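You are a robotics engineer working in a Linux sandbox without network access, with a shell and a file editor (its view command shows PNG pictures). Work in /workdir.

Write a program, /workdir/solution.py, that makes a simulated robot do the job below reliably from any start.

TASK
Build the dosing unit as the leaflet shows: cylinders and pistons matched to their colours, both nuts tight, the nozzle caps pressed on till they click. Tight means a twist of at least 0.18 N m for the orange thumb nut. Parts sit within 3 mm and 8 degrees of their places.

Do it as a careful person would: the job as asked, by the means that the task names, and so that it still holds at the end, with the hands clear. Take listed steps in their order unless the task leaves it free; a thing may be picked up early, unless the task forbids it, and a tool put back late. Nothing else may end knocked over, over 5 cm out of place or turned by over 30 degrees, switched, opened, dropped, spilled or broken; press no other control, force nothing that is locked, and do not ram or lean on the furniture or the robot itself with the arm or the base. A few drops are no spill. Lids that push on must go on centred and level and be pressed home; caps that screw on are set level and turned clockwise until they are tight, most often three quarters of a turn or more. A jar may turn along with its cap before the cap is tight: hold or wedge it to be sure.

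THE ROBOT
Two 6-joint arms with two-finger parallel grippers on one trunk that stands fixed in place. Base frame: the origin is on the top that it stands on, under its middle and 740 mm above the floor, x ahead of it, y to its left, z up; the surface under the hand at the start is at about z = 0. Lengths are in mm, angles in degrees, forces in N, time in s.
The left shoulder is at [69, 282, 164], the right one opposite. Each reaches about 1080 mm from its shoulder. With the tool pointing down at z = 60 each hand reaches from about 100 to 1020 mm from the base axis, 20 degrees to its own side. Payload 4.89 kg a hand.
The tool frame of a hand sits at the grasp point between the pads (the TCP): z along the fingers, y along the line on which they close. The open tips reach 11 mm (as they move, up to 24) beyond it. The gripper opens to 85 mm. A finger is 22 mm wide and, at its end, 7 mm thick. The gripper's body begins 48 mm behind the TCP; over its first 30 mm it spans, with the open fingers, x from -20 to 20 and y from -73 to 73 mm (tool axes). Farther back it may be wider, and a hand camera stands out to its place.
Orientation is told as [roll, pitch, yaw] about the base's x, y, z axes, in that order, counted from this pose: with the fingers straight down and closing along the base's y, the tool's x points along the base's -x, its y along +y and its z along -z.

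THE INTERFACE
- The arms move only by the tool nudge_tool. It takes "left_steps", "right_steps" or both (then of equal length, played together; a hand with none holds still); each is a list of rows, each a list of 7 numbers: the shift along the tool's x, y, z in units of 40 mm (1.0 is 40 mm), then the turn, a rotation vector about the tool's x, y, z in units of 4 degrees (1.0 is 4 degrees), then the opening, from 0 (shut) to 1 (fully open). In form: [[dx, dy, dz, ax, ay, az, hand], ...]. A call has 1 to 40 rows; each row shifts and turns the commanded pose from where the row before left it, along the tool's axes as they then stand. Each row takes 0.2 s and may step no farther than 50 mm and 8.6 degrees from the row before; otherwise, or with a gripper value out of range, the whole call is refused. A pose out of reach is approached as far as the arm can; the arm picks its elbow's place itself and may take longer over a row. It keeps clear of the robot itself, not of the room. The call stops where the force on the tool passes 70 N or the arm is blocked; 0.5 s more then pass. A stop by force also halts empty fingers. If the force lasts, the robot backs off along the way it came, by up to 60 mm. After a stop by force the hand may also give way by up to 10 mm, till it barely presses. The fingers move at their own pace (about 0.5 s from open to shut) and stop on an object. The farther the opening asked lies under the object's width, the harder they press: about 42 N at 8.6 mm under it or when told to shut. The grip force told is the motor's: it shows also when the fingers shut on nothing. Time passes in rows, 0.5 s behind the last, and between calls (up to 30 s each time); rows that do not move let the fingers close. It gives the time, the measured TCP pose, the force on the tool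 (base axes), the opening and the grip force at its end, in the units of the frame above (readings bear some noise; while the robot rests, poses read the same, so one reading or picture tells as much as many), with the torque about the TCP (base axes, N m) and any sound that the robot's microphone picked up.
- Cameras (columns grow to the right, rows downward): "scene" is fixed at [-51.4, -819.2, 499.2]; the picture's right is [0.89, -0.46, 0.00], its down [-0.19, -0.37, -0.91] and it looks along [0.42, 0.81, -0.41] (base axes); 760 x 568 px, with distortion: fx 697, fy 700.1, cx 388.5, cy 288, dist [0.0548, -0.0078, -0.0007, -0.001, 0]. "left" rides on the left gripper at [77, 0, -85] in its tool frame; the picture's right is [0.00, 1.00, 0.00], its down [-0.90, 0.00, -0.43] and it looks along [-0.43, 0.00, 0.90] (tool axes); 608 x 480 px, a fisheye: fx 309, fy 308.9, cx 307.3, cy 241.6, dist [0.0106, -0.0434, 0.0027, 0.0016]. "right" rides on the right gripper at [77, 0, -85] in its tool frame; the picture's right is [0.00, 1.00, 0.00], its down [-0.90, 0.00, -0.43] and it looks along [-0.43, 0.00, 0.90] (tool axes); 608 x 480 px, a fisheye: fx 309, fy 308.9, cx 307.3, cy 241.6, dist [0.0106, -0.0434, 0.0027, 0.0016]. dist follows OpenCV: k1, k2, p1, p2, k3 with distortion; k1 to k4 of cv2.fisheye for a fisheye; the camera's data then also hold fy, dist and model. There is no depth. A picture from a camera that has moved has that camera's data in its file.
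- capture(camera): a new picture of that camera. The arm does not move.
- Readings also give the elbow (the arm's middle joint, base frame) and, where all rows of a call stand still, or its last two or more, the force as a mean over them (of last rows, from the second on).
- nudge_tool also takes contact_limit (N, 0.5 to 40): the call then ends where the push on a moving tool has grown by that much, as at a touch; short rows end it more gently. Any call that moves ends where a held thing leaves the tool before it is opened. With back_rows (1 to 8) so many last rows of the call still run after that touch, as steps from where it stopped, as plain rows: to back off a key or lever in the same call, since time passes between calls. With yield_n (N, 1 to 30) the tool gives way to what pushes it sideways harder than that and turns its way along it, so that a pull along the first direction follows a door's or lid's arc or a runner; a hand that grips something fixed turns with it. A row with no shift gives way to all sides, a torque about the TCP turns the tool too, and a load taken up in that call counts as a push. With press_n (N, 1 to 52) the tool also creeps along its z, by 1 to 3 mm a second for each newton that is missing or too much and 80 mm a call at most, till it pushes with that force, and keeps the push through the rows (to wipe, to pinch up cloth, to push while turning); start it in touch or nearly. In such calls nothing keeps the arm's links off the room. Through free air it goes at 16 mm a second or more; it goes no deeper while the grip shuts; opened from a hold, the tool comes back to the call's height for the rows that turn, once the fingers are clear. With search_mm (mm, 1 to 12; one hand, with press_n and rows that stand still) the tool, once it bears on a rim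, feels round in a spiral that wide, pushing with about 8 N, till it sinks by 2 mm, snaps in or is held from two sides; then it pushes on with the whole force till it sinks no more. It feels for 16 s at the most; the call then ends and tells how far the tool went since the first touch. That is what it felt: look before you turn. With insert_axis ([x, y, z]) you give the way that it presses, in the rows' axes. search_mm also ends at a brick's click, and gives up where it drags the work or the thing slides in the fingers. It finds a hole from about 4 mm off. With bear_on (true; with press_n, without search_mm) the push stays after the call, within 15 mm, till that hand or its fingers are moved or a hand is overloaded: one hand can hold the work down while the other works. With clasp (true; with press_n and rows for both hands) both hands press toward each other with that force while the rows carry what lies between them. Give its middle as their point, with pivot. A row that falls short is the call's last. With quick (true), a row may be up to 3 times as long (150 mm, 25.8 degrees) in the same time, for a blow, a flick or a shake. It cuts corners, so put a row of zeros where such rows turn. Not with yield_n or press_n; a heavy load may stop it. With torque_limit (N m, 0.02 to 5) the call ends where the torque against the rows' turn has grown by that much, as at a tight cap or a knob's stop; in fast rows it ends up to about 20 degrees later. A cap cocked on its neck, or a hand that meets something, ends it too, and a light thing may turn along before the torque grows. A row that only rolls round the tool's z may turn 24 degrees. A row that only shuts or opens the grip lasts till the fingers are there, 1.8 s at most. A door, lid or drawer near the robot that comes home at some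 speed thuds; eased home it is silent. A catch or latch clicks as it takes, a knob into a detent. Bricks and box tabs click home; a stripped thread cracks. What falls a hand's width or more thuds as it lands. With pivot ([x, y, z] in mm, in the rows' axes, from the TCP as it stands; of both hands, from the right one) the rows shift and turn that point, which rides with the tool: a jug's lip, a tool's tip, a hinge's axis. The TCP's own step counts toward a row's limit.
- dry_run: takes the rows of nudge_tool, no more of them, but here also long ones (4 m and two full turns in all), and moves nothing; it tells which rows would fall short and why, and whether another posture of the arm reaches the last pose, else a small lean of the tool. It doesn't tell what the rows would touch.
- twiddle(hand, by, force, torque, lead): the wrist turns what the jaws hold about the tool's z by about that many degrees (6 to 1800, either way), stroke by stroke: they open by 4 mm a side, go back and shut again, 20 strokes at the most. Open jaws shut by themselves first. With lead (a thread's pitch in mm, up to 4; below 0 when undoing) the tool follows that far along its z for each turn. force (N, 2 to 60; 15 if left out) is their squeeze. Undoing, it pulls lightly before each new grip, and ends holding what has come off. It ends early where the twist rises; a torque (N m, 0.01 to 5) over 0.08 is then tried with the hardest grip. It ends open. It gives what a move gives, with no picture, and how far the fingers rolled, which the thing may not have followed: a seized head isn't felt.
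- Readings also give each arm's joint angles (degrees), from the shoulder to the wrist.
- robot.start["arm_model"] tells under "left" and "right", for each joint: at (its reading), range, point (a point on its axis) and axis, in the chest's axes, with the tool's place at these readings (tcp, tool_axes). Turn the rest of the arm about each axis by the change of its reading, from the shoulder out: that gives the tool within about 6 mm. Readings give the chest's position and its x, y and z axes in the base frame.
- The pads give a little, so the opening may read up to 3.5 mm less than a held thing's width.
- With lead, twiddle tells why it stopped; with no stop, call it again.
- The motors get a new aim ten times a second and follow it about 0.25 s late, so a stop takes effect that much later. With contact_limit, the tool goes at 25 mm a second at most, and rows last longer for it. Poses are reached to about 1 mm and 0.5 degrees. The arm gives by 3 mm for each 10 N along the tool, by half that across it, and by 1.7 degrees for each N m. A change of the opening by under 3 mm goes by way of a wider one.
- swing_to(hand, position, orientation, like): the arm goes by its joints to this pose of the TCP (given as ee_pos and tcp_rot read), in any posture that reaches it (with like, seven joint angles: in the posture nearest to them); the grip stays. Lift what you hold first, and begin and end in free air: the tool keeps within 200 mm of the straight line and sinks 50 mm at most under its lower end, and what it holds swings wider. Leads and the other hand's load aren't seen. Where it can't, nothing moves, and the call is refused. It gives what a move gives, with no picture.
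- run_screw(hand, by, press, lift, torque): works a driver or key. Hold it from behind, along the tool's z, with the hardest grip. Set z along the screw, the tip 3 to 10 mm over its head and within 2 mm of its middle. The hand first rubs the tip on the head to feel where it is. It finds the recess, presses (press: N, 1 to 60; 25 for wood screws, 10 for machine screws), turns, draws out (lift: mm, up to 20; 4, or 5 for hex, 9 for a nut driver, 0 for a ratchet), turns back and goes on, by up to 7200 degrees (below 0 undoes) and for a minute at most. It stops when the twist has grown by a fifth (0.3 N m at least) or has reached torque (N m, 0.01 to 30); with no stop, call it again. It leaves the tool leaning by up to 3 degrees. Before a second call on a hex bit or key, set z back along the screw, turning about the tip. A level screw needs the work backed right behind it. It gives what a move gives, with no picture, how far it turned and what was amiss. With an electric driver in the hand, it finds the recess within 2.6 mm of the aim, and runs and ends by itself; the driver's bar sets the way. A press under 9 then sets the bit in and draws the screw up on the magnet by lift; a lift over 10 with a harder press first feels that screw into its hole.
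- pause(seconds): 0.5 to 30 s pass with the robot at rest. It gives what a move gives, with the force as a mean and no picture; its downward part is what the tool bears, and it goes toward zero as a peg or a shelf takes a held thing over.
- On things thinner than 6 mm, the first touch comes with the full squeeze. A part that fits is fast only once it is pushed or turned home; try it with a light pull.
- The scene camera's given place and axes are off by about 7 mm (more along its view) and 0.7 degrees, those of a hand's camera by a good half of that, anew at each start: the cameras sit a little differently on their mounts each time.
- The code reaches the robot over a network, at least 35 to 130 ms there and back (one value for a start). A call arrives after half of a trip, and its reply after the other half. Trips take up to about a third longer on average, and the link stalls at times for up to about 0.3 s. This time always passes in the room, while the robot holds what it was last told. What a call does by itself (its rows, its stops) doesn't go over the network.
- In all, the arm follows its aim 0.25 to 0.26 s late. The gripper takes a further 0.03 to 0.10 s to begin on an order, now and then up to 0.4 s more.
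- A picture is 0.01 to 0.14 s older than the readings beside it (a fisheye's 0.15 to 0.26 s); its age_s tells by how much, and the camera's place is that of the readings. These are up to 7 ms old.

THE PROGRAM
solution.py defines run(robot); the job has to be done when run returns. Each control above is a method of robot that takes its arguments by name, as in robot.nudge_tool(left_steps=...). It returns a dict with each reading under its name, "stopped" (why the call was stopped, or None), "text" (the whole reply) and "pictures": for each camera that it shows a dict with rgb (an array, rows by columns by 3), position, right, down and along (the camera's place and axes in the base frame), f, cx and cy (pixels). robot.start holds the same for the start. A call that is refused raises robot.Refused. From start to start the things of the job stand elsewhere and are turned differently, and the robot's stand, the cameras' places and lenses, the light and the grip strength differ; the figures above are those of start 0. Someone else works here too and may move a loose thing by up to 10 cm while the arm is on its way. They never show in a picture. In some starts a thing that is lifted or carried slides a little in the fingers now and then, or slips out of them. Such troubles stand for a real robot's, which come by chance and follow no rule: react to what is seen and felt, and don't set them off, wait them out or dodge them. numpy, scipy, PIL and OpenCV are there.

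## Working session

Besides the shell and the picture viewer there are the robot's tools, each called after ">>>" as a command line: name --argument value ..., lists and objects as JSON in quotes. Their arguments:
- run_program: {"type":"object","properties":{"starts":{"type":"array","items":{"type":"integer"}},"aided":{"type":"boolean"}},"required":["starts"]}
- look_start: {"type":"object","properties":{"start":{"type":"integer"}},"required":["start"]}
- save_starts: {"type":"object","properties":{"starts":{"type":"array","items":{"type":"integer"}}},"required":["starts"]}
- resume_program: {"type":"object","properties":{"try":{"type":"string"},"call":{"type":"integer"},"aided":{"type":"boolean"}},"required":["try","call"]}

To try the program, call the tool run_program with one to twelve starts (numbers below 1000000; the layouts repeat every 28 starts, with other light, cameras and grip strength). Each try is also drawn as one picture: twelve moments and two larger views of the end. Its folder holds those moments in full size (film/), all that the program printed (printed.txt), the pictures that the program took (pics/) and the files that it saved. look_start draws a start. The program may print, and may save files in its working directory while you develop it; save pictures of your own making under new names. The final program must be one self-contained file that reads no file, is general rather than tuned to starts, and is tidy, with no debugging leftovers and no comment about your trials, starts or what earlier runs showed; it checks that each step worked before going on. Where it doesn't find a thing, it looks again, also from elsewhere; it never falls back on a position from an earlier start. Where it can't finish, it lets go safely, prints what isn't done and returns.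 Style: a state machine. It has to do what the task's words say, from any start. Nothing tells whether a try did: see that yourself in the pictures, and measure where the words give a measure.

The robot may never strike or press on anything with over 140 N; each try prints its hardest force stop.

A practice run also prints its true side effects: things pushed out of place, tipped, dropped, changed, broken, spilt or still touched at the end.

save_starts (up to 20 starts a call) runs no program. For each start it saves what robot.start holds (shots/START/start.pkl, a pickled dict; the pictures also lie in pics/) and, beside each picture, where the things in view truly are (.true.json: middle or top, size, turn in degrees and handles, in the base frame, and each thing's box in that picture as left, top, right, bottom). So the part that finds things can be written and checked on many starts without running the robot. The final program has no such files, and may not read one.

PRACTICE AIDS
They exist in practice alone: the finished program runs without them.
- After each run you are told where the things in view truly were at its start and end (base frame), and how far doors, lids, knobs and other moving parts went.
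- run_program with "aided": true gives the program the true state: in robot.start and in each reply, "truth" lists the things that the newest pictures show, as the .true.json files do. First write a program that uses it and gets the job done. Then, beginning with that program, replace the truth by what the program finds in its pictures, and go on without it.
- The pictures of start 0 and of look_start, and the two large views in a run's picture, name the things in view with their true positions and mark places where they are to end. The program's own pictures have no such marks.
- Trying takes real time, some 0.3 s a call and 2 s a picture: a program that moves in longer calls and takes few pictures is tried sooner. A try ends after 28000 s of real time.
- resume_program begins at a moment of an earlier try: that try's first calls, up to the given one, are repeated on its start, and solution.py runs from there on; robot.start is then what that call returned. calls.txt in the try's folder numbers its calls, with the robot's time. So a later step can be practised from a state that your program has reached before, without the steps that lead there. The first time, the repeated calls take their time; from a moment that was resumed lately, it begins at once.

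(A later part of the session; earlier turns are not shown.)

```bash
cd /workdir && cat src/m8_job.py
```

```text
# ---------------------------------------------------------------- the job

OUTLOOKS = [((330, -370, 330), 0), ((470, -340, 330), 0), ((470, -110, 330), 0), ((290, -90, 330), 0),
            ((210, -150, 330), -120)]  # of the right hand: place and yaw
RING_LOOKS = [((0, 0, 240), -90, 0), ((0, 0, 150), -90, 0), ((-10, 0, 140), 0, 0), ((0, 0, 150), 90, 0),
              ((-80, 0, 190), 0, 30), ((-80, 0, 330), 0, 0)]  # from the middle ring: place, yaw and tilt
SECOND_LOOKS = [np.array(shift) for shift in ((0.0, 0, 0), (-35, 30, 10), (25, -35, 20))]
NUDGES = [(0, 0), (0, 0), (2.5, 0), (-2.5, 0), (0, 2), (0, -2), (4.5, 0), (-4.5, 0)]  # along the pads and across them
MOST_TRIES = 8
NUT_TWIST, THREAD_PITCH = 0.3, 1.0


def mirrored(side, frame):
    return MIRROR[side] @ frame @ MIRROR[side]


def centred(grip, hold):
    """A part's frame in the tool's, once the closing fingers have drawn it square between them."""
    square = rotation(np.degrees(np.cross(grip[:3, :3] @ hold.axes[:, 1], Y))) @ grip[:3, :3]
    return pose(carry(grip, hold.point) * [1, 0, 1] - square @ hold.point, square)


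def probing(travel):
    """Depths for a way down that is slow at its start and its end."""
    depths = [0.0]
    while depths[-1] < travel:
        depths.append(min(travel, depths[-1] + (3 if 10 < depths[-1] < travel - 7 else 1.2)))
    return depths[1:] + [travel]


class Job:
    """The state machine: each state is a method that gives the next state, and the last gives None."""

    def __init__(self, robot):
        readings = dict(robot.start)
        self.arms = {side: Arm(robot, side, readings) for side in SIDES}
        self.world = self.plan = None
        self.grip = None  # the frame of the held part in the tool's
        self.source = None  # where the held part was taken from
        self.hunches = []  # (part, place): where a missing part was last seen, or half seen
        self.examined = []  # places that have had a close look
        self.tours = collections.Counter()  # how often the table was searched for each shape

    def run(self):
        state = self.survey
        while state:
            try:
                state = state()
            except Setback as setback:
                print(f'{state.__name__}: {setback}')
                state = self.finish if state in (self.survey, self.let_go) else self.recover

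    # ------------------------------------------------------------ what several states share

    @property
    def arm(self):
        return self.arms[self.plan.side]

    @property
    def part(self):
        return self.plan.part

    @property
    def step(self):
        """The parts that are left of the leaflet's present step."""
        loose = self.world.loose
        return [part for part in loose if part.shape is loose[0].shape]

    @property
    def live_hunches(self):
        """The hunches that may lead to a missing part of the present step."""
        kinds = [(part.shape, part.colour) for part in self.step if part.frame is None]
        return [hunch for hunch in self.hunches if (hunch[0].shape, hunch[0].colour) in kinds]

    @property
    def pick_pose(self):
        return grip_pose(self.part.frame @ self.plan.turn, self.plan.hold)

    @property
    def height(self):
        """How far the held part is above its target."""
        return (self.arm.tool @ self.grip)[2, 3] - self.plan.target.frame[2, 3]

    @property
    def holding(self):
        return self.grip is not None and self.arm.opening == 0 and abs(self.arm.gap - self.plan.hold.width) < 3

    @property
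    def bound_for_seat(self):
        return norm(self.plan.target.frame[:3, 3] - self.part.seat[:3, 3]) < 1

    def room(self, arm, without=None):
        other = self.arms[SIDES[arm.side]]
        return Room(arm.side, self.world.solids(without), solve_joints(other.side, other.tool, slack=180))

    def travel(self, arm, goal, load=None):
        """Takes an arm to a tool pose, clear of all that is known; tells whether there was a way."""
        spheres = None if load is None else carry_spheres(self.grip, load.shape.spheres)
        stations = self.room(arm, load).route(arm.aim, goal, max(arm.gap, arm.opening * FULL_GAP), spheres)
        if stations:
            arm.sweep(stations)
        return bool(stations)

    def make_way(self, side, park=PARKS[0]):
        """Parks the arm that is not on this side."""
        other = self.arms[SIDES[side]]
        goal = tool_pose(other.side, park)
        if apart(other.tool, goal)[0] > 10 and not self.travel(other, goal):
            raise Setback(f'the {other.side} arm has no free way to its resting place')

    def look_from(self, side, goals):
        """A list with the view from the first of some tool poses that an arm can get to; empty if there is none."""
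        arm, room = self.arms[side], Room(side, self.world.solids(), PARKS[0])
        for goal in goals:
            if room.clearance(goal, FULL_GAP) > 10:
                self.make_way(side)
                arm.opening = 1.0
                if self.travel(arm, goal):
                    return [arm.look()]
        return []

    def look_round(self, place):
        """Close views of a place from a few sides."""
        views, point = [], place + 10 * Z
        for side in sorted(SIDES, key=lambda side: norm(place - carry(MIRROR[side], ARM_FOOT))):
            for yaw in (-90, 90, 0, 135, -135):
                goals = [pointing_down(place * [1, 1, 0] + ahead * heading(yaw) + Z * height, yaw)
                         for height in (130, 200, 280) for ahead in (45, -10, -70)]
                if len(views) < 3:
                    views += self.look_from(side, [goal for goal in goals
                                                   if not self.world.screens.hide(point, (goal @ CAMERA_MOUNT)[:3, 3])])
        return views

    def hover(self):
        """Brings the hand over the place where it is to grip."""
        self.make_way(self.plan.side, self.plan.park)
        self.arm.opening = self.plan.pick_gap / FULL_GAP
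        if not self.travel(self.arm, shifted(self.pick_pose, Z * HOVER)):
            raise Setback(f'the {self.arm.side} arm has no free way to the {self.part}')

    def check_hold(self):
        """Makes sure that the part is still held, and notes how far it has slid between the fingers.

        One picture tells that well only if the part has hung the same way up since it was gripped.
        """
        if not self.holding:
            raise Setback(f'the {self.part} has slipped out of the fingers')
        view = self.arm.look()
        frame = view.tool @ self.grip
        first_down = -frame[:3, :3] @ self.source[2, :3]
        ways = unit(np.linspace(first_down, -Z, 1 + int(angle_between(first_down, -Z) / 18)))
        slide = sight_slide(self.part, frame, ways, view, self.world.known(self.part))
        if slide is not None:
            self.grip = inverse(view.tool) @ shifted(frame, slide)
            if len(ways) > 1 and self.bound_for_seat and len(self.part.failed) < 2:
                raise Setback(f'the {self.part} has shifted in the fingers')

    def take_stock(self, views, wanted, enough=CLEAR_MATCH):
        """Gives a frame to each of some missing parts that the views show, and notes what they only hint at."""
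        world, leads = self.world, {}
        for part in sorted(wanted, key=lambda part: part.shape is NOZZLE):
            kind = part.shape, part.colour
            if kind not in leads:
                leads[kind] = search_bar(views, world) if part.shape is BAR else search(*kind, views, world)
            taken = Solids(TRUNK + [solid for other in world.parts for solid in other.solids])
            for mark, frame in leads[kind]:
                key = carry(frame, Z * part.shape.key_height)
                if taken.distances(key[None]).min() < 0.6 * part.shape.radius:
                    continue
                log('   lead', part, round(mark, 2), key, frame[:3, 2])  # DEV
                if mark > enough:
                    world.put(part, frame)
                    part.doubtful = mark < CLEAR_MATCH
                    break
                known = self.examined + [place for _, place in self.hunches]
                if mark > FAINT_MATCH and all(norm(key - place) > 40 for place in known):
                    self.hunches.append((part, key))

    def lose(self, part, place):
        part.frame = None
        self.hunches.insert(0, (part, place * [1, 1, 0] + Z * self.world.floor_at(place)))

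    def judge_seat(self, part, views, fastened):
        """Notes whether the views show a part home in its seat, or part of the way in."""
        height = sight_in_seat(part, views, self.world)
        if height is not None:
            part.frame = shifted(part.seat, Z * max(0, height))
            part.seated = height < 2.5 and (fastened or part.shape is not NUT)
            if part.seated:
                self.world.fix(part.solids)
        return height is not None

    # ------------------------------------------------------------ the states

    def survey(self):
        """Looks the table over with both hands, finds the base and calibrates the cameras on its rings."""
        for arm in self.arms.values():
            arm.rise(400 - arm.tool[2, 3])
            arm.swing(tool_pose(arm.side, PARKS[0]))
        views = []
        for arm in self.arms.values():
            own, found = [], None
            for shift in SECOND_LOOKS:
                own += [arm.look_from(mirrored(arm.side, pointing_down(place + shift, yaw))) for place, yaw in OUTLOOKS]
                rings = [numbers for numbers, _ in filter(None, map(find_rings, own))]
                if rings:
                    centre = pose(np.median(rings, axis=0)[:3])
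                    for place, yaw, tilt in RING_LOOKS:
                        look = pose(place + shift / 3, rotation(Z * yaw) @ rotation(-Y * tilt) @ TOOL_DOWN)
                        own.append(arm.look_from(centre @ mirrored(arm.side, look)))
                    found = calibrate(arm.eye, own)
                if found:
                    break
            arm.swing(tool_pose(arm.side, PARKS[0]))
            if not found:
                raise Setback('the base with its three rings was not found')
            views += own
        for view in views:
            view.update()
        world = self.world = World(found[0], views)
        world.parts = parts_of_unit(*found)
        self.take_stock(views, world.parts)
        for part in world.parts:
            if part.shape is BAR and part.frame is not None and part.frame[2, 3] > BAR_REST / 2:
                world.fix(rest_solids(part.frame))
        world.add_strangers()
        return self.choose

    def choose(self):
        """Picks a part of the leaflet's present step, and plans how to move it."""
        self.plan = None
        if not self.step or any(part.tries >= MOST_TRIES for part in self.step):
            return self.finish
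        known = [part for part in self.step if part.frame is not None]
        if self.live_hunches or (not known and self.tours[self.step[0].shape] < len(SECOND_LOOKS)):
            return self.find
        if not known:
            print(f'the {self.step[0]} was not found')
            return self.finish
        self.plan = make_plan(self.world, known)
        if self.plan is None:
            print(f'no grip was found for the {known[0]}')
            known[0].tries += 2
            known[0].bumps = []
            self.lose(known[0], known[0].key)
            return self.find
        self.part.tries += 1
        return self.approach

    def find(self):
        """Looks for the step's missing parts: closely where there is a hunch, else all over the table."""
        wanted = [part for part in self.step if part.frame is None]
        if self.live_hunches:
            hunch = self.live_hunches[0]
            self.hunches = [other for other in self.hunches if other is not hunch]
            self.examined.append(hunch[1])
            views = self.look_round(hunch[1])
        else:
            shift = SECOND_LOOKS[-1 - self.tours[wanted[0].shape] % len(SECOND_LOOKS)]
            self.tours[wanted[0].shape] += 1
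            self.examined = []
            views = [view for side in SIDES for place, yaw in OUTLOOKS
                     for view in self.look_from(side, [mirrored(side, pointing_down(place + shift, yaw))])]
        for part in wanted:
            near = witnesses(views, carry(part.seat, Z * part.shape.length), self.world.screens, most=3)
            if part.near_seat and near:
                self.judge_seat(part, near, fastened=False)
        last_resort = len(views) <= 3 and self.tours[wanted[0].shape] > 0
        self.take_stock(views, [part for part in wanted if part.frame is None], GOOD_MATCH if last_resort else CLEAR_MATCH)
        return self.choose

    def approach(self):
        """Brings the hand over the part, and makes sure that it lies as it was thought to."""
        arm, part, plan, planned = self.arm, self.part, self.plan, self.pick_pose
        self.hover()
        if norm(part.frame[:2, 3] - part.seat[:2, 3]) < 1:
            return self.grasp
        views = witnesses([arm.look()], part.summit, self.world.screens)
        if not views:
            views = witnesses(self.look_round(part.key), part.summit, self.world.screens)
            self.hover()
        if views and not recheck(part, views, self.world):
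            print(f'the {part} is not where it was seen')
            self.lose(part, part.key)
            self.take_stock(views, [part], SURE_MATCH)
            return self.choose
        shift, turn = apart(planned, self.pick_pose)
        if turn > 15 or shift > 15 or self.room(arm, part).shaft(self.pick_pose, plan.pick_gap) < LEAST_CLEARANCE / 2:
            return self.choose
        return self.grasp

    def grasp(self):
        """Lowers the fingers round the part and shuts them."""
        arm, part, plan, goal = self.arm, self.part, self.plan, self.pick_pose
        above = shifted(goal, Z * (HOVER - 15))
        arm.line_to(above)
        arm.settle(above, 1.2)
        if arm.feel_down(np.linspace(0, HOVER - 15, 10)[1:], 5) and arm.tool[2, 3] > goal[2, 3] + 2:
            part.bumps += [box(arm.tool @ pose((0, side * (arm.gap / 2 + 3.5), finger_reach(arm.gap))), (-8, -3, -3), (8, 3, 3))
                           for side in (1, -1)]
            raise Setback(f'the fingers met something on their way down to the {part}')
        arm.settle(goal, 1.3)
        arm.open_to(0)
        if abs(arm.gap - plan.hold.width) > 3:
            raise Setback(f'the fingers shut to {arm.gap:.0f} mm instead of holding the {part}')
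        self.grip = centred(inverse(arm.tool) @ part.frame @ plan.turn, plan.hold)
        self.source = arm.tool @ self.grip
        arm.look()  # DEV
        return self.insert if norm(self.source[:2, 3] - plan.target.frame[:2, 3]) < 3 else self.transfer

    def transfer(self):
        """Carries the part over its target."""
        arm, target = self.arm, self.plan.target
        arm.rise(HOVER)
        over = shifted(target.frame, Z * (target.mouth + 25 - target.frame[2, 3])) @ inverse(self.grip)
        if not self.travel(arm, over, self.part):
            raise Setback(f'there is no free way to carry the {self.part}')
        self.check_hold()
        return self.insert

    def insert(self):
        """Lowers the part into its place; where it meets a rim, tries again a little to the side."""
        arm, part, plan, target = self.arm, self.part, self.plan, self.plan.target
        entry = target.mouth + 3 - target.frame[2, 3]
        enough = 7 if self.bound_for_seat and part.shape is NUT else plan.lift + 2.5
        part.near_seat |= self.bound_for_seat
        above = self.height > entry
        if above and arm.feel_down(np.linspace(0, self.height - entry, 7)[1:], 5):
            if self.bound_for_seat:
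                raise Setback(f'the {part} met something above its place')
            return self.release
        for number, (along, aside) in enumerate(NUDGES):
            if number or above:
                nudge = aside * arm.tool[:3, 1] + along * np.cross(arm.tool[:3, 1], Z)
                arm.settle(shifted(target.frame, nudge * [1, 1, 0] + Z * entry) @ inverse(self.grip), 0.9, self.grip[:3, 3])
            arm.feel_down(probing(self.height - (plan.lift or -6)), target.push)
            log('insert', part, 'nudge', along, aside, 'height', round(self.height, 1), 'lift', plan.lift, 'off', (arm.tool @ self.grip)[:2, 3] - target.frame[:2, 3], arm.heard)  # DEV
            snapped = 'snap' in arm.heard
            if not self.holding or not (snapped or self.height < enough):
                self.check_hold()
            if snapped or self.height < enough or not self.bound_for_seat:
                return self.tighten if self.bound_for_seat and part.shape is NUT else self.release
            arm.rise(entry - self.height)
        raise Setback(f'the {part} does not go into its place')

    def tighten(self):
        """Runs the nut down its stud till the twist rises."""
        arm, home = self.arm, self.plan.target.frame @ inverse(self.grip)
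        for _ in range(6):
            stopped = arm.call('twiddle', hand=arm.side, by=1800, force=15, torque=NUT_TWIST, lead=THREAD_PITCH)
            arm.opening = arm.gap / FULL_GAP
            if stopped:
                break
            arm.line_to(pose(home[:3, 3] + Z * max(1.5, self.height), arm.tool[:3, :3]))
        if not stopped or 'torque asked' not in stopped:
            raise Setback(f'the nut did not get tight: {stopped or "it keeps turning"}')
        return self.release

    def release(self):
        """Lets go, draws back and looks whether the part stays where it belongs."""
        arm, part, plan = self.arm, self.part, self.plan
        arm.open_to(plan.place_gap)
        self.grip, part.frame, part.bumps = None, plan.target.frame, []
        arm.rise(HOVER)
        view = arm.look()
        if not self.bound_for_seat:
            if not recheck(part, [view], self.world):
                self.lose(part, part.key)
                self.take_stock([view], [part], SURE_MATCH)
        elif not self.judge_seat(part, [view], fastened=True) or not part.seated:
            place = part.key
            if not self.judge_seat(part, self.look_round(place), fastened=True):
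                print(f'the {part} did not stay in its place')
                self.lose(part, place)
        return self.choose

    def recover(self):
        """After a setback: takes a part that is still held back to where it came from."""
        if self.plan is None:
            self.step[0].tries += 2
            return self.choose
        plan = self.plan
        self.arm.look()  # DEV
        self.part.failed.append((plan.side, id(plan.hold)))
        if self.holding and norm(self.source[:2, 3] - plan.target.frame[:2, 3]) > 3:
            self.plan = plan._replace(target=Target(self.source, self.source[2, 3], 0, 4), lift=0, place_gap=plan.pick_gap)
            return self.transfer
        return self.let_go

    def let_go(self):
        """Opens the hand, draws it back, and notes that the part has to be looked for."""
        arm, part = self.arm, self.part
        place = part.key if self.grip is None and part.frame is not None else arm.tool[:3, 3]
        if self.holding:
            arm.feel_down(np.arange(4, arm.tool[2, 3], 4.0), 4)
        arm.open_to(self.plan.pick_gap)
        self.grip = None
        self.lose(part, place)
        arm.rise(HOVER)
        return self.choose

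    def finish(self):
        """Takes both hands away and tells what is not done."""
        for side in SIDES if self.world else ():
            try:
                self.make_way(side)
            except Setback as setback:
                print(setback)
        left = [str(part) for part in self.world.loose] if self.world else ['all parts']
        print('Not done: ' + ', '.join(left) if left else 'The dosing unit is built.')
        return None


def run(robot):
    Job(robot).run()
```

```bash
cd /workdir && cat src/m6_arm.py src/m5_world.py && cat t_r.py src/dev_probe.py src/dev_job.py
```

```text
# ---------------------------------------------------------------- moving an arm

ROW_SHIFT, ROW_TURN, ROWS_PER_CALL, FULL_GAP = 44.0, 8.0, 40, 85.0


class Setback(Exception):
    """A step did not go as it should."""


def between(start, end, share):
    turn = rotation_vector(start[:3, :3].T @ end[:3, :3])
    return pose(start[:3, 3] + share * (end[:3, 3] - start[:3, 3]), start[:3, :3] @ rotation(share * turn))


def apart(first, second):
    """The shift and the turn between two poses."""
    step = inverse(first) @ second
    return norm(step[:3, 3]), norm(rotation_vector(step[:3, :3]))


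def paced(way):
    """Poses along way(share), one to a row, that start and end gently."""
    shares = np.linspace(0, 1, 25)
    fine = [way(share) for share in shares]
    rows = np.cumsum([0] + [max(np.divide(apart(*pair), (ROW_SHIFT, ROW_TURN))) + 1e-6 for pair in zip(fine, fine[1:])])
    ramp = np.arange(1, 2 + int(rows[-1] + 4))
    pace = np.minimum(np.minimum(ramp, ramp[::-1]), 4)
    return [way(share) for share in np.interp(np.cumsum(pace) / pace.sum() * rows[-1], rows, shares)]


class Arm:
    """One arm with its gripper and its camera."""

    def __init__(self, robot, side, readings):
        self.robot, self.side, self.readings = robot, side, readings
        self.eye = Eye()
        self.opening = 1.0
        self.aim = self.tool  # where the last move was to end

    @property
    def tool(self):
        turn = Rotation.from_euler('xyz', self.readings[self.side + '_tcp_rot'], degrees=True)
        return pose(self.readings[self.side + '_ee_pos'], turn.as_matrix() @ TOOL_DOWN)

    @property
    def gap(self):
        return self.readings[self.side + '_finger_gap']

    @property
    def heard(self):
        return str(self.readings.get('heard', ''))

    def call(self, control, **arguments):
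        """Uses one of the robot's controls; tells why it was stopped, or None."""
        try:
            reply = getattr(self.robot, control)(**arguments)
        except self.robot.Refused as refusal:
            raise Setback(f'the {self.side} arm refused a move: {refusal}') from refusal
        self.readings.update(reply)
        self.aim = self.tool
        return reply['stopped']

    def play(self, poses, **options):
        """Leads the tool through some poses; tells why it was stopped, or None.

        The joints stick and slip, so each move takes out only half of the error that the last one left.
        """
        steps = [inverse(before) @ after for before, after in zip([between(self.aim, self.tool, 0.5)] + poses, poses)]
        rows = [np.r_[step[:3, 3] / 40, rotation_vector(step[:3, :3]) / 4, self.opening].tolist() for step in steps]
        for first in range(0, len(rows), ROWS_PER_CALL):
            stopped = self.call('nudge_tool', **{self.side + '_steps': rows[first:first + ROWS_PER_CALL]}, **options)
            if stopped:
                return stopped
        if apart(self.tool, poses[-1])[0] < 4:
            self.aim = poses[-1]
        return None

    def glide(self, poses):
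        """Plays poses that lie in free air."""
        stopped = self.play(poses + poses[-1:])
        if stopped or apart(self.tool, poses[-1])[0] > 12:
            raise Setback(f'the {self.side} arm did not get through: {stopped or "it fell short"}')

    def line_to(self, goal):
        start = self.aim
        self.glide(paced(lambda share: between(start, goal, share)))

    def sweep(self, stations):
        """Goes by the joints from one set of joint angles to the next."""
        poses = []
        for start, end in zip(stations, stations[1:]):
            if np.abs(end - start).max() > 0.1:
                poses += paced(lambda share: tool_pose(self.side, start + share * (end - start)))
        if poses:
            self.glide(poses)

    def rise(self, height):
        """Goes straight up by this much, or as far as the arm can."""
        start = self.aim
        poses = paced(lambda share: shifted(start, Z * share * height))
        stopped = self.play(poses + poses[-1:])
        if stopped:
            raise Setback(f'the {self.side} arm was stopped on its way up: {stopped}')

    def swing(self, goal):
        """Goes by the joints straight to a tool pose, high over the table."""
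        stations = [solve_joints(self.side, tool, slack=4) for tool in (self.tool, goal)]
        if any(joints is None for joints in stations):
            raise Setback(f'a pose is out of the {self.side} arm\'s reach')
        self.sweep(stations)

    def settle(self, goal, tolerance, point=np.zeros(3)):
        """Takes out what is left of the error in the tool's pose, judged at a point that rides with it."""
        for _ in range(3):
            if norm(carry(self.tool, point) - carry(goal, point)) < tolerance and apart(self.tool, goal)[1] < tolerance:
                break
            self.glide([goal])

    def feel_down(self, depths, push):
        """Lowers the tool to these depths, one to a row; tells whether something stopped it."""
        return self.play([shifted(self.aim, -Z * depth) for depth in depths], contact_limit=push) is not None

    def open_to(self, gap):
        self.opening = float(np.clip(gap / FULL_GAP, 0, 1))
        self.play([between(self.aim, self.tool, 0.5)])

    def look(self):
        picture = self.robot.capture(camera=self.side)['pictures'][self.side]
        return View(self.eye, picture, self.tool, self.gap)

    def look_from(self, goal):
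        self.swing(goal)
        return self.look()


# ---------------------------------------------------------------- what stands on the table

ORIGIN = np.eye(4)
TRUNK = [pillar(ORIGIN, 0, 0, 0, 52, 50), box(ORIGIN, (-36, -36, 40), (36, 36, 86)),
         box(ORIGIN, (-125, -28, 76), (71, 28, 102)), pillar(pose((-5, 0, 90), rotation(-Y * 14)), 0, 0, 0, 900, 24),
         *(pillar(ORIGIN, ARM_FOOT[0], y, 0, top, radius) for y in (ARM_FOOT[1], -ARM_FOOT[1])
           for top, radius in ((25, 77), (235, 63)))]
LEAFLET_WIDTH, LEAFLET_HEIGHT, LEAFLET_LEAN = 420.0, 265.0, 28.0


def base_solids(frame):
    """The plate with its tabs and their screws, the rail and the posts."""
    return [box(frame, (-88, -115, 0), (32, 115, PLATE_TOP)), box(frame, (-40, -136.5, 0), (-16, 136.5, 4)),
            *(pillar(frame, -28, y, 0, 7, 4.5) for y in (-127, 127)), box(frame, (-78, -96, PLATE_TOP), (-58, 96, RAIL_TOP)),
            *(pillar(frame, 0, y, 0, top, radius) for y in (-POST_Y, POST_Y)
              for top, radius in ((POST_TOP, 7), (STUD_TOP, 3.2)))]


def rest_solids(bar):
    """The rest on which the bar lies at first."""
    return [box(bar, (-6, -80, -12), (6, 80, -6)), *(box(bar, (-23, y - 7, -12), (23, y + 7, 0)) for y in (-75, 75))]


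class MatMap:
    """Where the views see the mat past a point: nothing can stand there."""

    STEP = 3.0

    def __init__(self, views):
        self.views = views
        self.xs, self.ys = np.arange(90, 850, self.STEP), np.arange(-760, 620, self.STEP)
        self.cells = lattice(self.xs, self.ys, [0.0]).reshape(len(self.xs), len(self.ys), 3)
        self.free, self.seen = self.look(self.cells)

    def look(self, points):
        free, seen = np.zeros((2, *points.shape[:-1]), int)
        for view in self.views:
            labels = view.labels_at(points)
            good = (labels != HIDDEN) & (unit(view.origin - points)[..., 2] > 0.5)
            free += good & (labels == MAT)
            seen += good
        return free > seen // 5, seen > 0

    def wall(self):
        """The x at which the table ends."""
        ends = np.where(ndimage.binary_opening(self.free, iterations=2), self.cells[..., 0], 0).max(0)
        return np.percentile(ends[np.abs(self.ys) < 450], 80)

    def leaflet(self, base):
        """The frame at the middle of the leaflet's foot, somewhere behind the base; None if there is none."""
        inside = lattice([5, 15, 40], np.linspace(-205, 205, 22), [0])
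        outside = np.r_[lattice([-12, -4], np.linspace(-205, 205, 22), [0]), lattice([5, 20, 40], [-226, -216, 216, 226], [0])]
        best = 0.55, None
        places = carry(base, lattice(np.arange(45, 200, 3.0), np.arange(-150, 151, 6.0), [0]))
        for yaw in np.arange(-15, 15.1, 1.0):
            axes = base[:3, :3] @ rotation(Z * yaw)
            shares = []
            for points in (outside, inside):
                index = (places[:, None] + points @ axes.T - self.cells[0, 0]) / self.STEP + 0.5
                shares.append(self.free[index[..., 0].astype(int).clip(0, len(self.xs) - 1),
                                        index[..., 1].astype(int).clip(0, len(self.ys) - 1)].mean(1))
            marks = shares[0] - shares[1]
            if marks.max() > best[0]:
                best = marks.max(), pose(places[marks.argmax()], axes)
        return best[1]

    def strangers(self, known):
        """Boxes round whatever else covers the mat, about as high as it is."""
        covered = self.seen & ~self.free
        cells, in_sight = self.cells[covered], False
        for view in self.views:
            ways = cells - view.origin
            good = (view.labels_at(cells) != HIDDEN) & (unit(ways)[:, 2] < -0.5)
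            in_sight = in_sight | (good & (known.cast(view.origin, unit(ways)) > norm(ways)))
        covered[covered] = in_sight & (known.nearest(cells + 4 * Z) > 11)
        patches, count = ndimage.label(ndimage.binary_opening(covered, np.ones((4, 4))))
        solids = []
        for number in range(1, count + 1):
            cells = self.cells[patches == number]
            middle, size, yaw = cv2.minAreaRect(cells[:, :2].astype(np.float32))
            heights = np.arange(20, 290, 5.0)
            sample = cells[::1 + len(cells) // 150]
            filled = 1 - self.look(sample + heights[:, None, None] * Z)[0].mean(1)
            half = np.array(size) / 2 + self.STEP
            top = min(heights[np.argmax(np.r_[filled[:-1] < 0.7, True])], 5 * half.min())
            solids.append(box(level_frame(*middle, 0, yaw), (*-half, 0), (*half, top)))
        return solids


class World:
    """All that is known of the table: the base, the parts, and things to keep clear of."""

    def __init__(self, base, views):
        self.base, self.parts, self.fixtures, self.strangers = base, [], list(TRUNK), []
        self.mat = MatMap(views)
        self.wall = self.mat.wall()
        self.screens = self.props = None  # the fixtures; and those of them that a part may lean on
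        self.fix(base_solids(base) + [box(ORIGIN, (self.wall, -2000, 0), (2000, 2000, 2000))])
        leaflet = self.mat.leaflet(base)
        if leaflet is not None:
            half, slope = LEAFLET_WIDTH / 2 + 5, LEAFLET_HEIGHT / np.cos(np.radians(LEAFLET_LEAN))
            self.fix([box(leaflet @ pose(-X, rotation(Y * LEAFLET_LEAN)), (0, -half, 0), (90, half, slope + 8)),
                      box(leaflet, (15, -half, 0), (260, half, 12))])
        mark, frame = search_slab(RACK, 0, views, self.wall)
        if mark > GOOD_MATCH:
            rack = Part(RACK, DARK, frame)
            refine(rack, witnesses(views, rack.summit, self.screens), self.screens)
            self.fix(rack.solids)

    def fix(self, solids):
        """Notes solids that stay where they are."""
        self.fixtures += solids
        self.screens, self.props = Solids(self.fixtures), Solids(self.fixtures[len(TRUNK):])

    def known(self, without=None):
        return Solids(self.fixtures + [solid for part in self.loose if part is not without for solid in part.solids])

    @property
    def loose(self):
        return [part for part in self.parts if not part.seated]

    def add_strangers(self):
        self.strangers = self.mat.strangers(Solids(self.fixtures + [solid for part in self.loose for solid in self.shadow(part)]))

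    @staticmethod
    def shadow(part):
        """A part's solids, with the mat that it may hide."""
        if part.frame is None:
            return []
        if part.shape is BAR:
            return [box(part.frame, (-20, -BAR.half_length, -15), (20, BAR.half_length, 8))]
        return [pillar(ORIGIN, x, y, 0, z, radius) for x, y, z, radius in carry_spheres(part.frame, part.shape.spheres)]

    def floor_at(self, point):
        """The height of what a part at this place would rest on."""
        x, y, _ = carry(inverse(self.base), point)
        return PLATE_TOP if -86 < x < 30 and abs(y) < 113 else 0.0

    def has_room(self, point):
        """Whether a loose part may lie with its key point here."""
        return (point[0] > -90 and abs(point[1]) < 560 and self.screens.distances(point[None]).min() > 3)

    def solids(self, without=None):
        others = [solid for part in self.loose for solid in (part.bumps if part is without else part.solids)]
        return self.fixtures + self.strangers + others

    def put(self, part, frame):
        """Notes where a part has been found; it may have passed for a stranger till now."""
        part.frame = frame
        self.strangers = [solid for solid in self.strangers
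                          if solid[1][:2].max() > 50 or Solids([solid]).clearance(carry_spheres(frame, part.shape.spheres)) > 0]

    def free_spots(self, part):
        """A few places on the mat where there is room to put a part down and take it up again."""
        spots = self.mat.cells[::5, ::5][self.mat.free[::5, ::5]]
        spots = spots[(spots[:, 0] > 180) & (spots[:, 0] < 540) & (np.abs(spots[:, 1]) < 340)]
        room = Solids(self.solids(part)).nearest(spots + 5 * Z)
        merits, chosen = np.minimum(room, 110) - 0.1 * np.abs(spots[:, 1]), []
        while len(chosen) < 3 and room[merits.argmax()] > 45 and merits.max() > 0:
            chosen.append(spots[merits.argmax(), :2])
            merits[norm(spots[:, :2] - chosen[-1]) < 150] = 0
        return chosen
import t_w,S,sys,json,pickle,os,glob
from S import *
def state(run,call=10**9):
    "the world as it was at a picture of a run"
    f=f'/tmp/w_{run}.pkl'
    if not os.path.exists(f):
        job,w,V=t_w.world(run); w.mat.views=None
        pickle.dump((w.base,w.fixtures,w.strangers,w.wall,w.mat,[(p.colour,p.seat) for p in w.parts]),open(f,'wb'))
    w=World.__new__(World); w.base,w.fixtures,w.strangers,w.wall,w.mat,cs=pickle.load(open(f,'rb'))
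    w.parts=parts_of_unit(w.base,{YELLOW:-1,GREEN:0,RED:1})
    m=[m for m in map(json.loads,open(f'runs/{run}/meta.jsonl')) if m['call']<=call and 'parts' in m][-1]
    for p,(fr,s),(c,seat) in zip(w.parts,m['parts'],cs):
        p.frame=None if fr is None else np.array(fr); p.colour,p.seat=c,seat
        p.seated=s or (fr is not None and norm(p.frame[:3,3]-seat[:3,3])<3)
        if p.seated: w.fixtures+=p.solids
    w.fix([]); return w,m
def show(p):
    if p is None: return print('   no plan')
    h=p.hold; print('  ',p.part,p.side,f'c{p.cost:.0f} slant',round(np.degrees(np.arctan2(h.axes[2,0],-h.axes[2,2]))),'w',h.width,'d',h.depth,f'g{p.pick_gap-h.width:.0f}/{p.place_gap-h.width:.0f} lift {p.lift} to',p.target.frame[:3,3],p.target.frame[:3,2])
def why(room,tool,gap):
    j=solve_joints(room.side,tool)
    if j is None: return 'reach'
    f,b=carry_spheres(tool,finger_spheres(round(gap))),carry_spheres(tool,HAND_BODY); l=link_spheres(room.side,j); hand=carry_spheres(tool,OPEN_HAND)
    h=[(s[:,2]-s[:,3]).min() for s in (f,b,l)]
    d=dict(fz=8*(h[0]-.7),bz=h[1]-10,lz=h[2]-15,f=room.solids.clearance(f),b=room.solids.clearance(b,23)-3,l=room.solids.clearance(l[6:],28)-8,trunk=3*TRUNK_SOLIDS.clearance(hand),up=3*(sphere_gap(hand,l[:14])-13),fore=3*(sphere_gap(hand,l[14:19])-25),wr=3*(sphere_gap(l[22:],l[:10])-18),other=3*(sphere_gap(np.r_[hand,l[6:]],room.other)-26))
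    return {k:round(float(v),1) for k,v in d.items() if v<8}
def holds(w,p,H,park=0):
    for h in H:
        for side in SIDES:
            room=Room(side,w.solids(p),PARKS[park]); o=[]
            for t in turns(p.shape):
                T=grip_pose(p.frame@t,h)
                if np.isfinite(lean(T[:3,:3])): o.append((room.shaft(T,h.width+5)-lean(T[:3,:3])/3,T))
            if o:
                c,T=max(o,key=lambda x:x[0]); print(side,'slant',round(np.degrees(np.arctan2(h.axes[2,0],-h.axes[2,2]))),'at',h.point[2],'d',h.depth,round(room.shaft(T,h.width+5),1),why(room,T,h.width+5))


def run(robot):
    import pickle
    readings = dict(robot.start); arms = {s: Arm(robot, s, readings) for s in SIDES}
    for arm in arms.values():
        arm.rise(400 - arm.tool[2, 3]); arm.swing(tool_pose(arm.side, PARKS[0]))
    rng = np.random.default_rng(1); out = []; t0 = time.time()
    for park in PARKS:
        arms['left'].swing(tool_pose('left', park))
        arm = arms['right']; other = Solids(arm_solids('left', park)); trunk = Solids(TRUNK)
        first = solve_joints('right', arm.tool, slack=4); n = 0
        while n < (420 if park is PARKS[0] else 180) and time.time() - t0 < 1500:
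            near = rng.random() < 0.55
            place = rng.uniform((-40, -600, 25), (330, 100, 200)) if near else rng.uniform((30, -100, 25), (600, 520, 200))
            T = pose(place, rotation(Z * rng.uniform(-180, 180)) @ rotation(Y * rng.uniform(-65, 65)) @ TOOL_DOWN)
            j = solve_joints('right', T)
            if j is None: continue
            L = link_spheres('right', j); body = carry_spheres(T, HAND_BODY); fing = carry_spheres(T, finger_spheres(40)); alls = np.r_[L[8:], body, fing]
            g = min(trunk.clearance(alls, 200), other.clearance(alls, 200) - 40, sphere_gap(np.r_[body, fing[::12]], L[:19]) - 10)
            if not -25 < g < 45: continue
            up = solve_joints('right', shifted(T, Z * 170))
            if up is None: continue
            J = [first + s * (up - first) for s in np.linspace(0, 1, 13)[1:]] + [up + s * (j - up) for s in np.linspace(0, 1, 15)[1:]]
            P = [tool_pose('right', q) for q in J]; gap = rng.choice([22., 30, 44, 85])
            steps = [inverse(a) @ b for a, b in zip([arm.tool] + P, P)]
            rows = [np.r_[s[:3, 3] / 40, rotation_vector(s[:3, :3]) / 4, gap / 85].tolist() for s in steps]
            t = time.time()
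            try: r = robot.dry_run(right_steps=rows)
            except robot.Refused as e: r = dict(text='REFUSED ' + str(e))
            r.pop('truth', None); out.append(dict(park=park, J=np.array(J), gap=gap, reply=r, dt=time.time() - t)); n += 1
            if n % 20 == 0: pickle.dump(out, open('probe.pkl', 'wb'))
    pickle.dump(out, open('probe.pkl', 'wb')); print(len(out), time.time() - t0, robot.pause(seconds=0.5)['t'])


DEV = dict(state='', job=None, n=0, pics=0)
def _wrap_state(name):
    f = getattr(Job, name)
    def g(self):
        DEV['state'], DEV['job'] = name, self
        r = self.arms['left'].readings; t = time.process_time()
        try:
            out = f(self)
        except Setback as e:
            log(f'!! SETBACK in {name}: {e}'); raise
        finally:
            if time.process_time() - t > 8: log(f'   ({name} took {time.process_time() - t:.0f}s cpu)')
        if name == 'survey':
            log('base', self.world.base[:3, 3], bearing(self.world.base[:3, 0]), 'wall', self.world.wall, 'strangers', len(self.world.strangers))
            for p in self.world.parts: log('  ', p, None if p.frame is None else (p.key, p.axis))
        if name == 'choose' and out == self.approach:
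            p = self.plan; h = p.hold
            log(f'== t{r["t"]:.0f} call {DEV["n"]} {p.part} {p.part.key} {p.side} c{p.cost:.0f} slant', 'F' if h.depth < 0 else 'N' if h.width < 5 else round(np.degrees(np.arctan2(h.axes[2, 0], -h.axes[2, 2]))), f'g{p.pick_gap - h.width:.0f}/{p.place_gap - h.width:.0f} lift {p.lift} to', p.target.frame[:3, 3])
        if name in ('find', 'recover', 'finish'): log(f'** {name} done t{r["t"]:.0f} call {DEV["n"]}')
        return out
    g.__name__ = name
    setattr(Job, name, g)
for _n in [n for n, f in vars(Job).items() if callable(f) and f.__code__.co_argcount == 1 and n not in ('run', 'make_way') and not n.startswith('_')]: _wrap_state(_n)
_call = Arm.call
def _dev_call(self, control, **kw):
    s = _call(self, control, **kw); DEV['n'] += 1; r = self.readings
    if 'calls' not in LOG: LOG['calls'] = open('moves.txt', 'w')
    print(DEV['n'], DEV['state'], control, self.side, len(kw.get(self.side + '_steps', [])), 't', r['t'], r[self.side + '_ee_pos'], r[self.side + '_tcp_rot'], 'F', r[self.side + '_force'], 'M', r[self.side + '_wrist_torque'], 'gap', self.gap, r[self.side + '_grasp_force'], self.heard, s or '', file=LOG['calls'], flush=True)
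    if control == 'twiddle' or (s and (DEV['state'] != 'insert' or 'as much as was asked' not in s)): log('   ', DEV['n'], control, s and s[:110], r[self.side + '_ee_pos'], self.gap, self.heard)
    if control == 'twiddle': print(r['text'], file=LOG['calls'])
    return s
Arm.call = _dev_call
def _dev_look(self):
    r = self.robot.capture(camera=self.side); DEV['n'] += 1; DEV['pics'] += 1
    job = DEV['job']; plan = job.plan
    if 'meta' not in LOG: LOG['meta'] = open('meta.jsonl', 'w')
    L = lambda a: None if a is None else np.round(a, 4).tolist()
    m = dict(tag=DEV['state'], call=DEV['n'], side=self.side, tool=self.tool.tolist(), gap=self.gap, t=self.readings['t'], truth=r.get('truth'), correction=L(self.eye.correction), grip=L(job.grip))
    if plan: m.update(part=job.world.parts.index(plan.part), name=str(plan.part), frame=L(plan.part.frame), target=L(plan.target.frame), point=L(plan.hold.point), haxes=L(plan.hold.axes), width=plan.hold.width, lift=float(plan.lift),
                      parts=[(L(p.frame), bool(p.seated)) for p in job.world.parts])
    print(json.dumps(m), file=LOG['meta'], flush=True)
    return View(self.eye, r['pictures'][self.side], self.tool, self.gap)
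Arm.look = _dev_look
_print = print
def print(*a, **k):
    _print(*a, **k)
    if not k and 'f' in LOG: _print('PRINT', *a, file=LOG['f'], flush=True)
```

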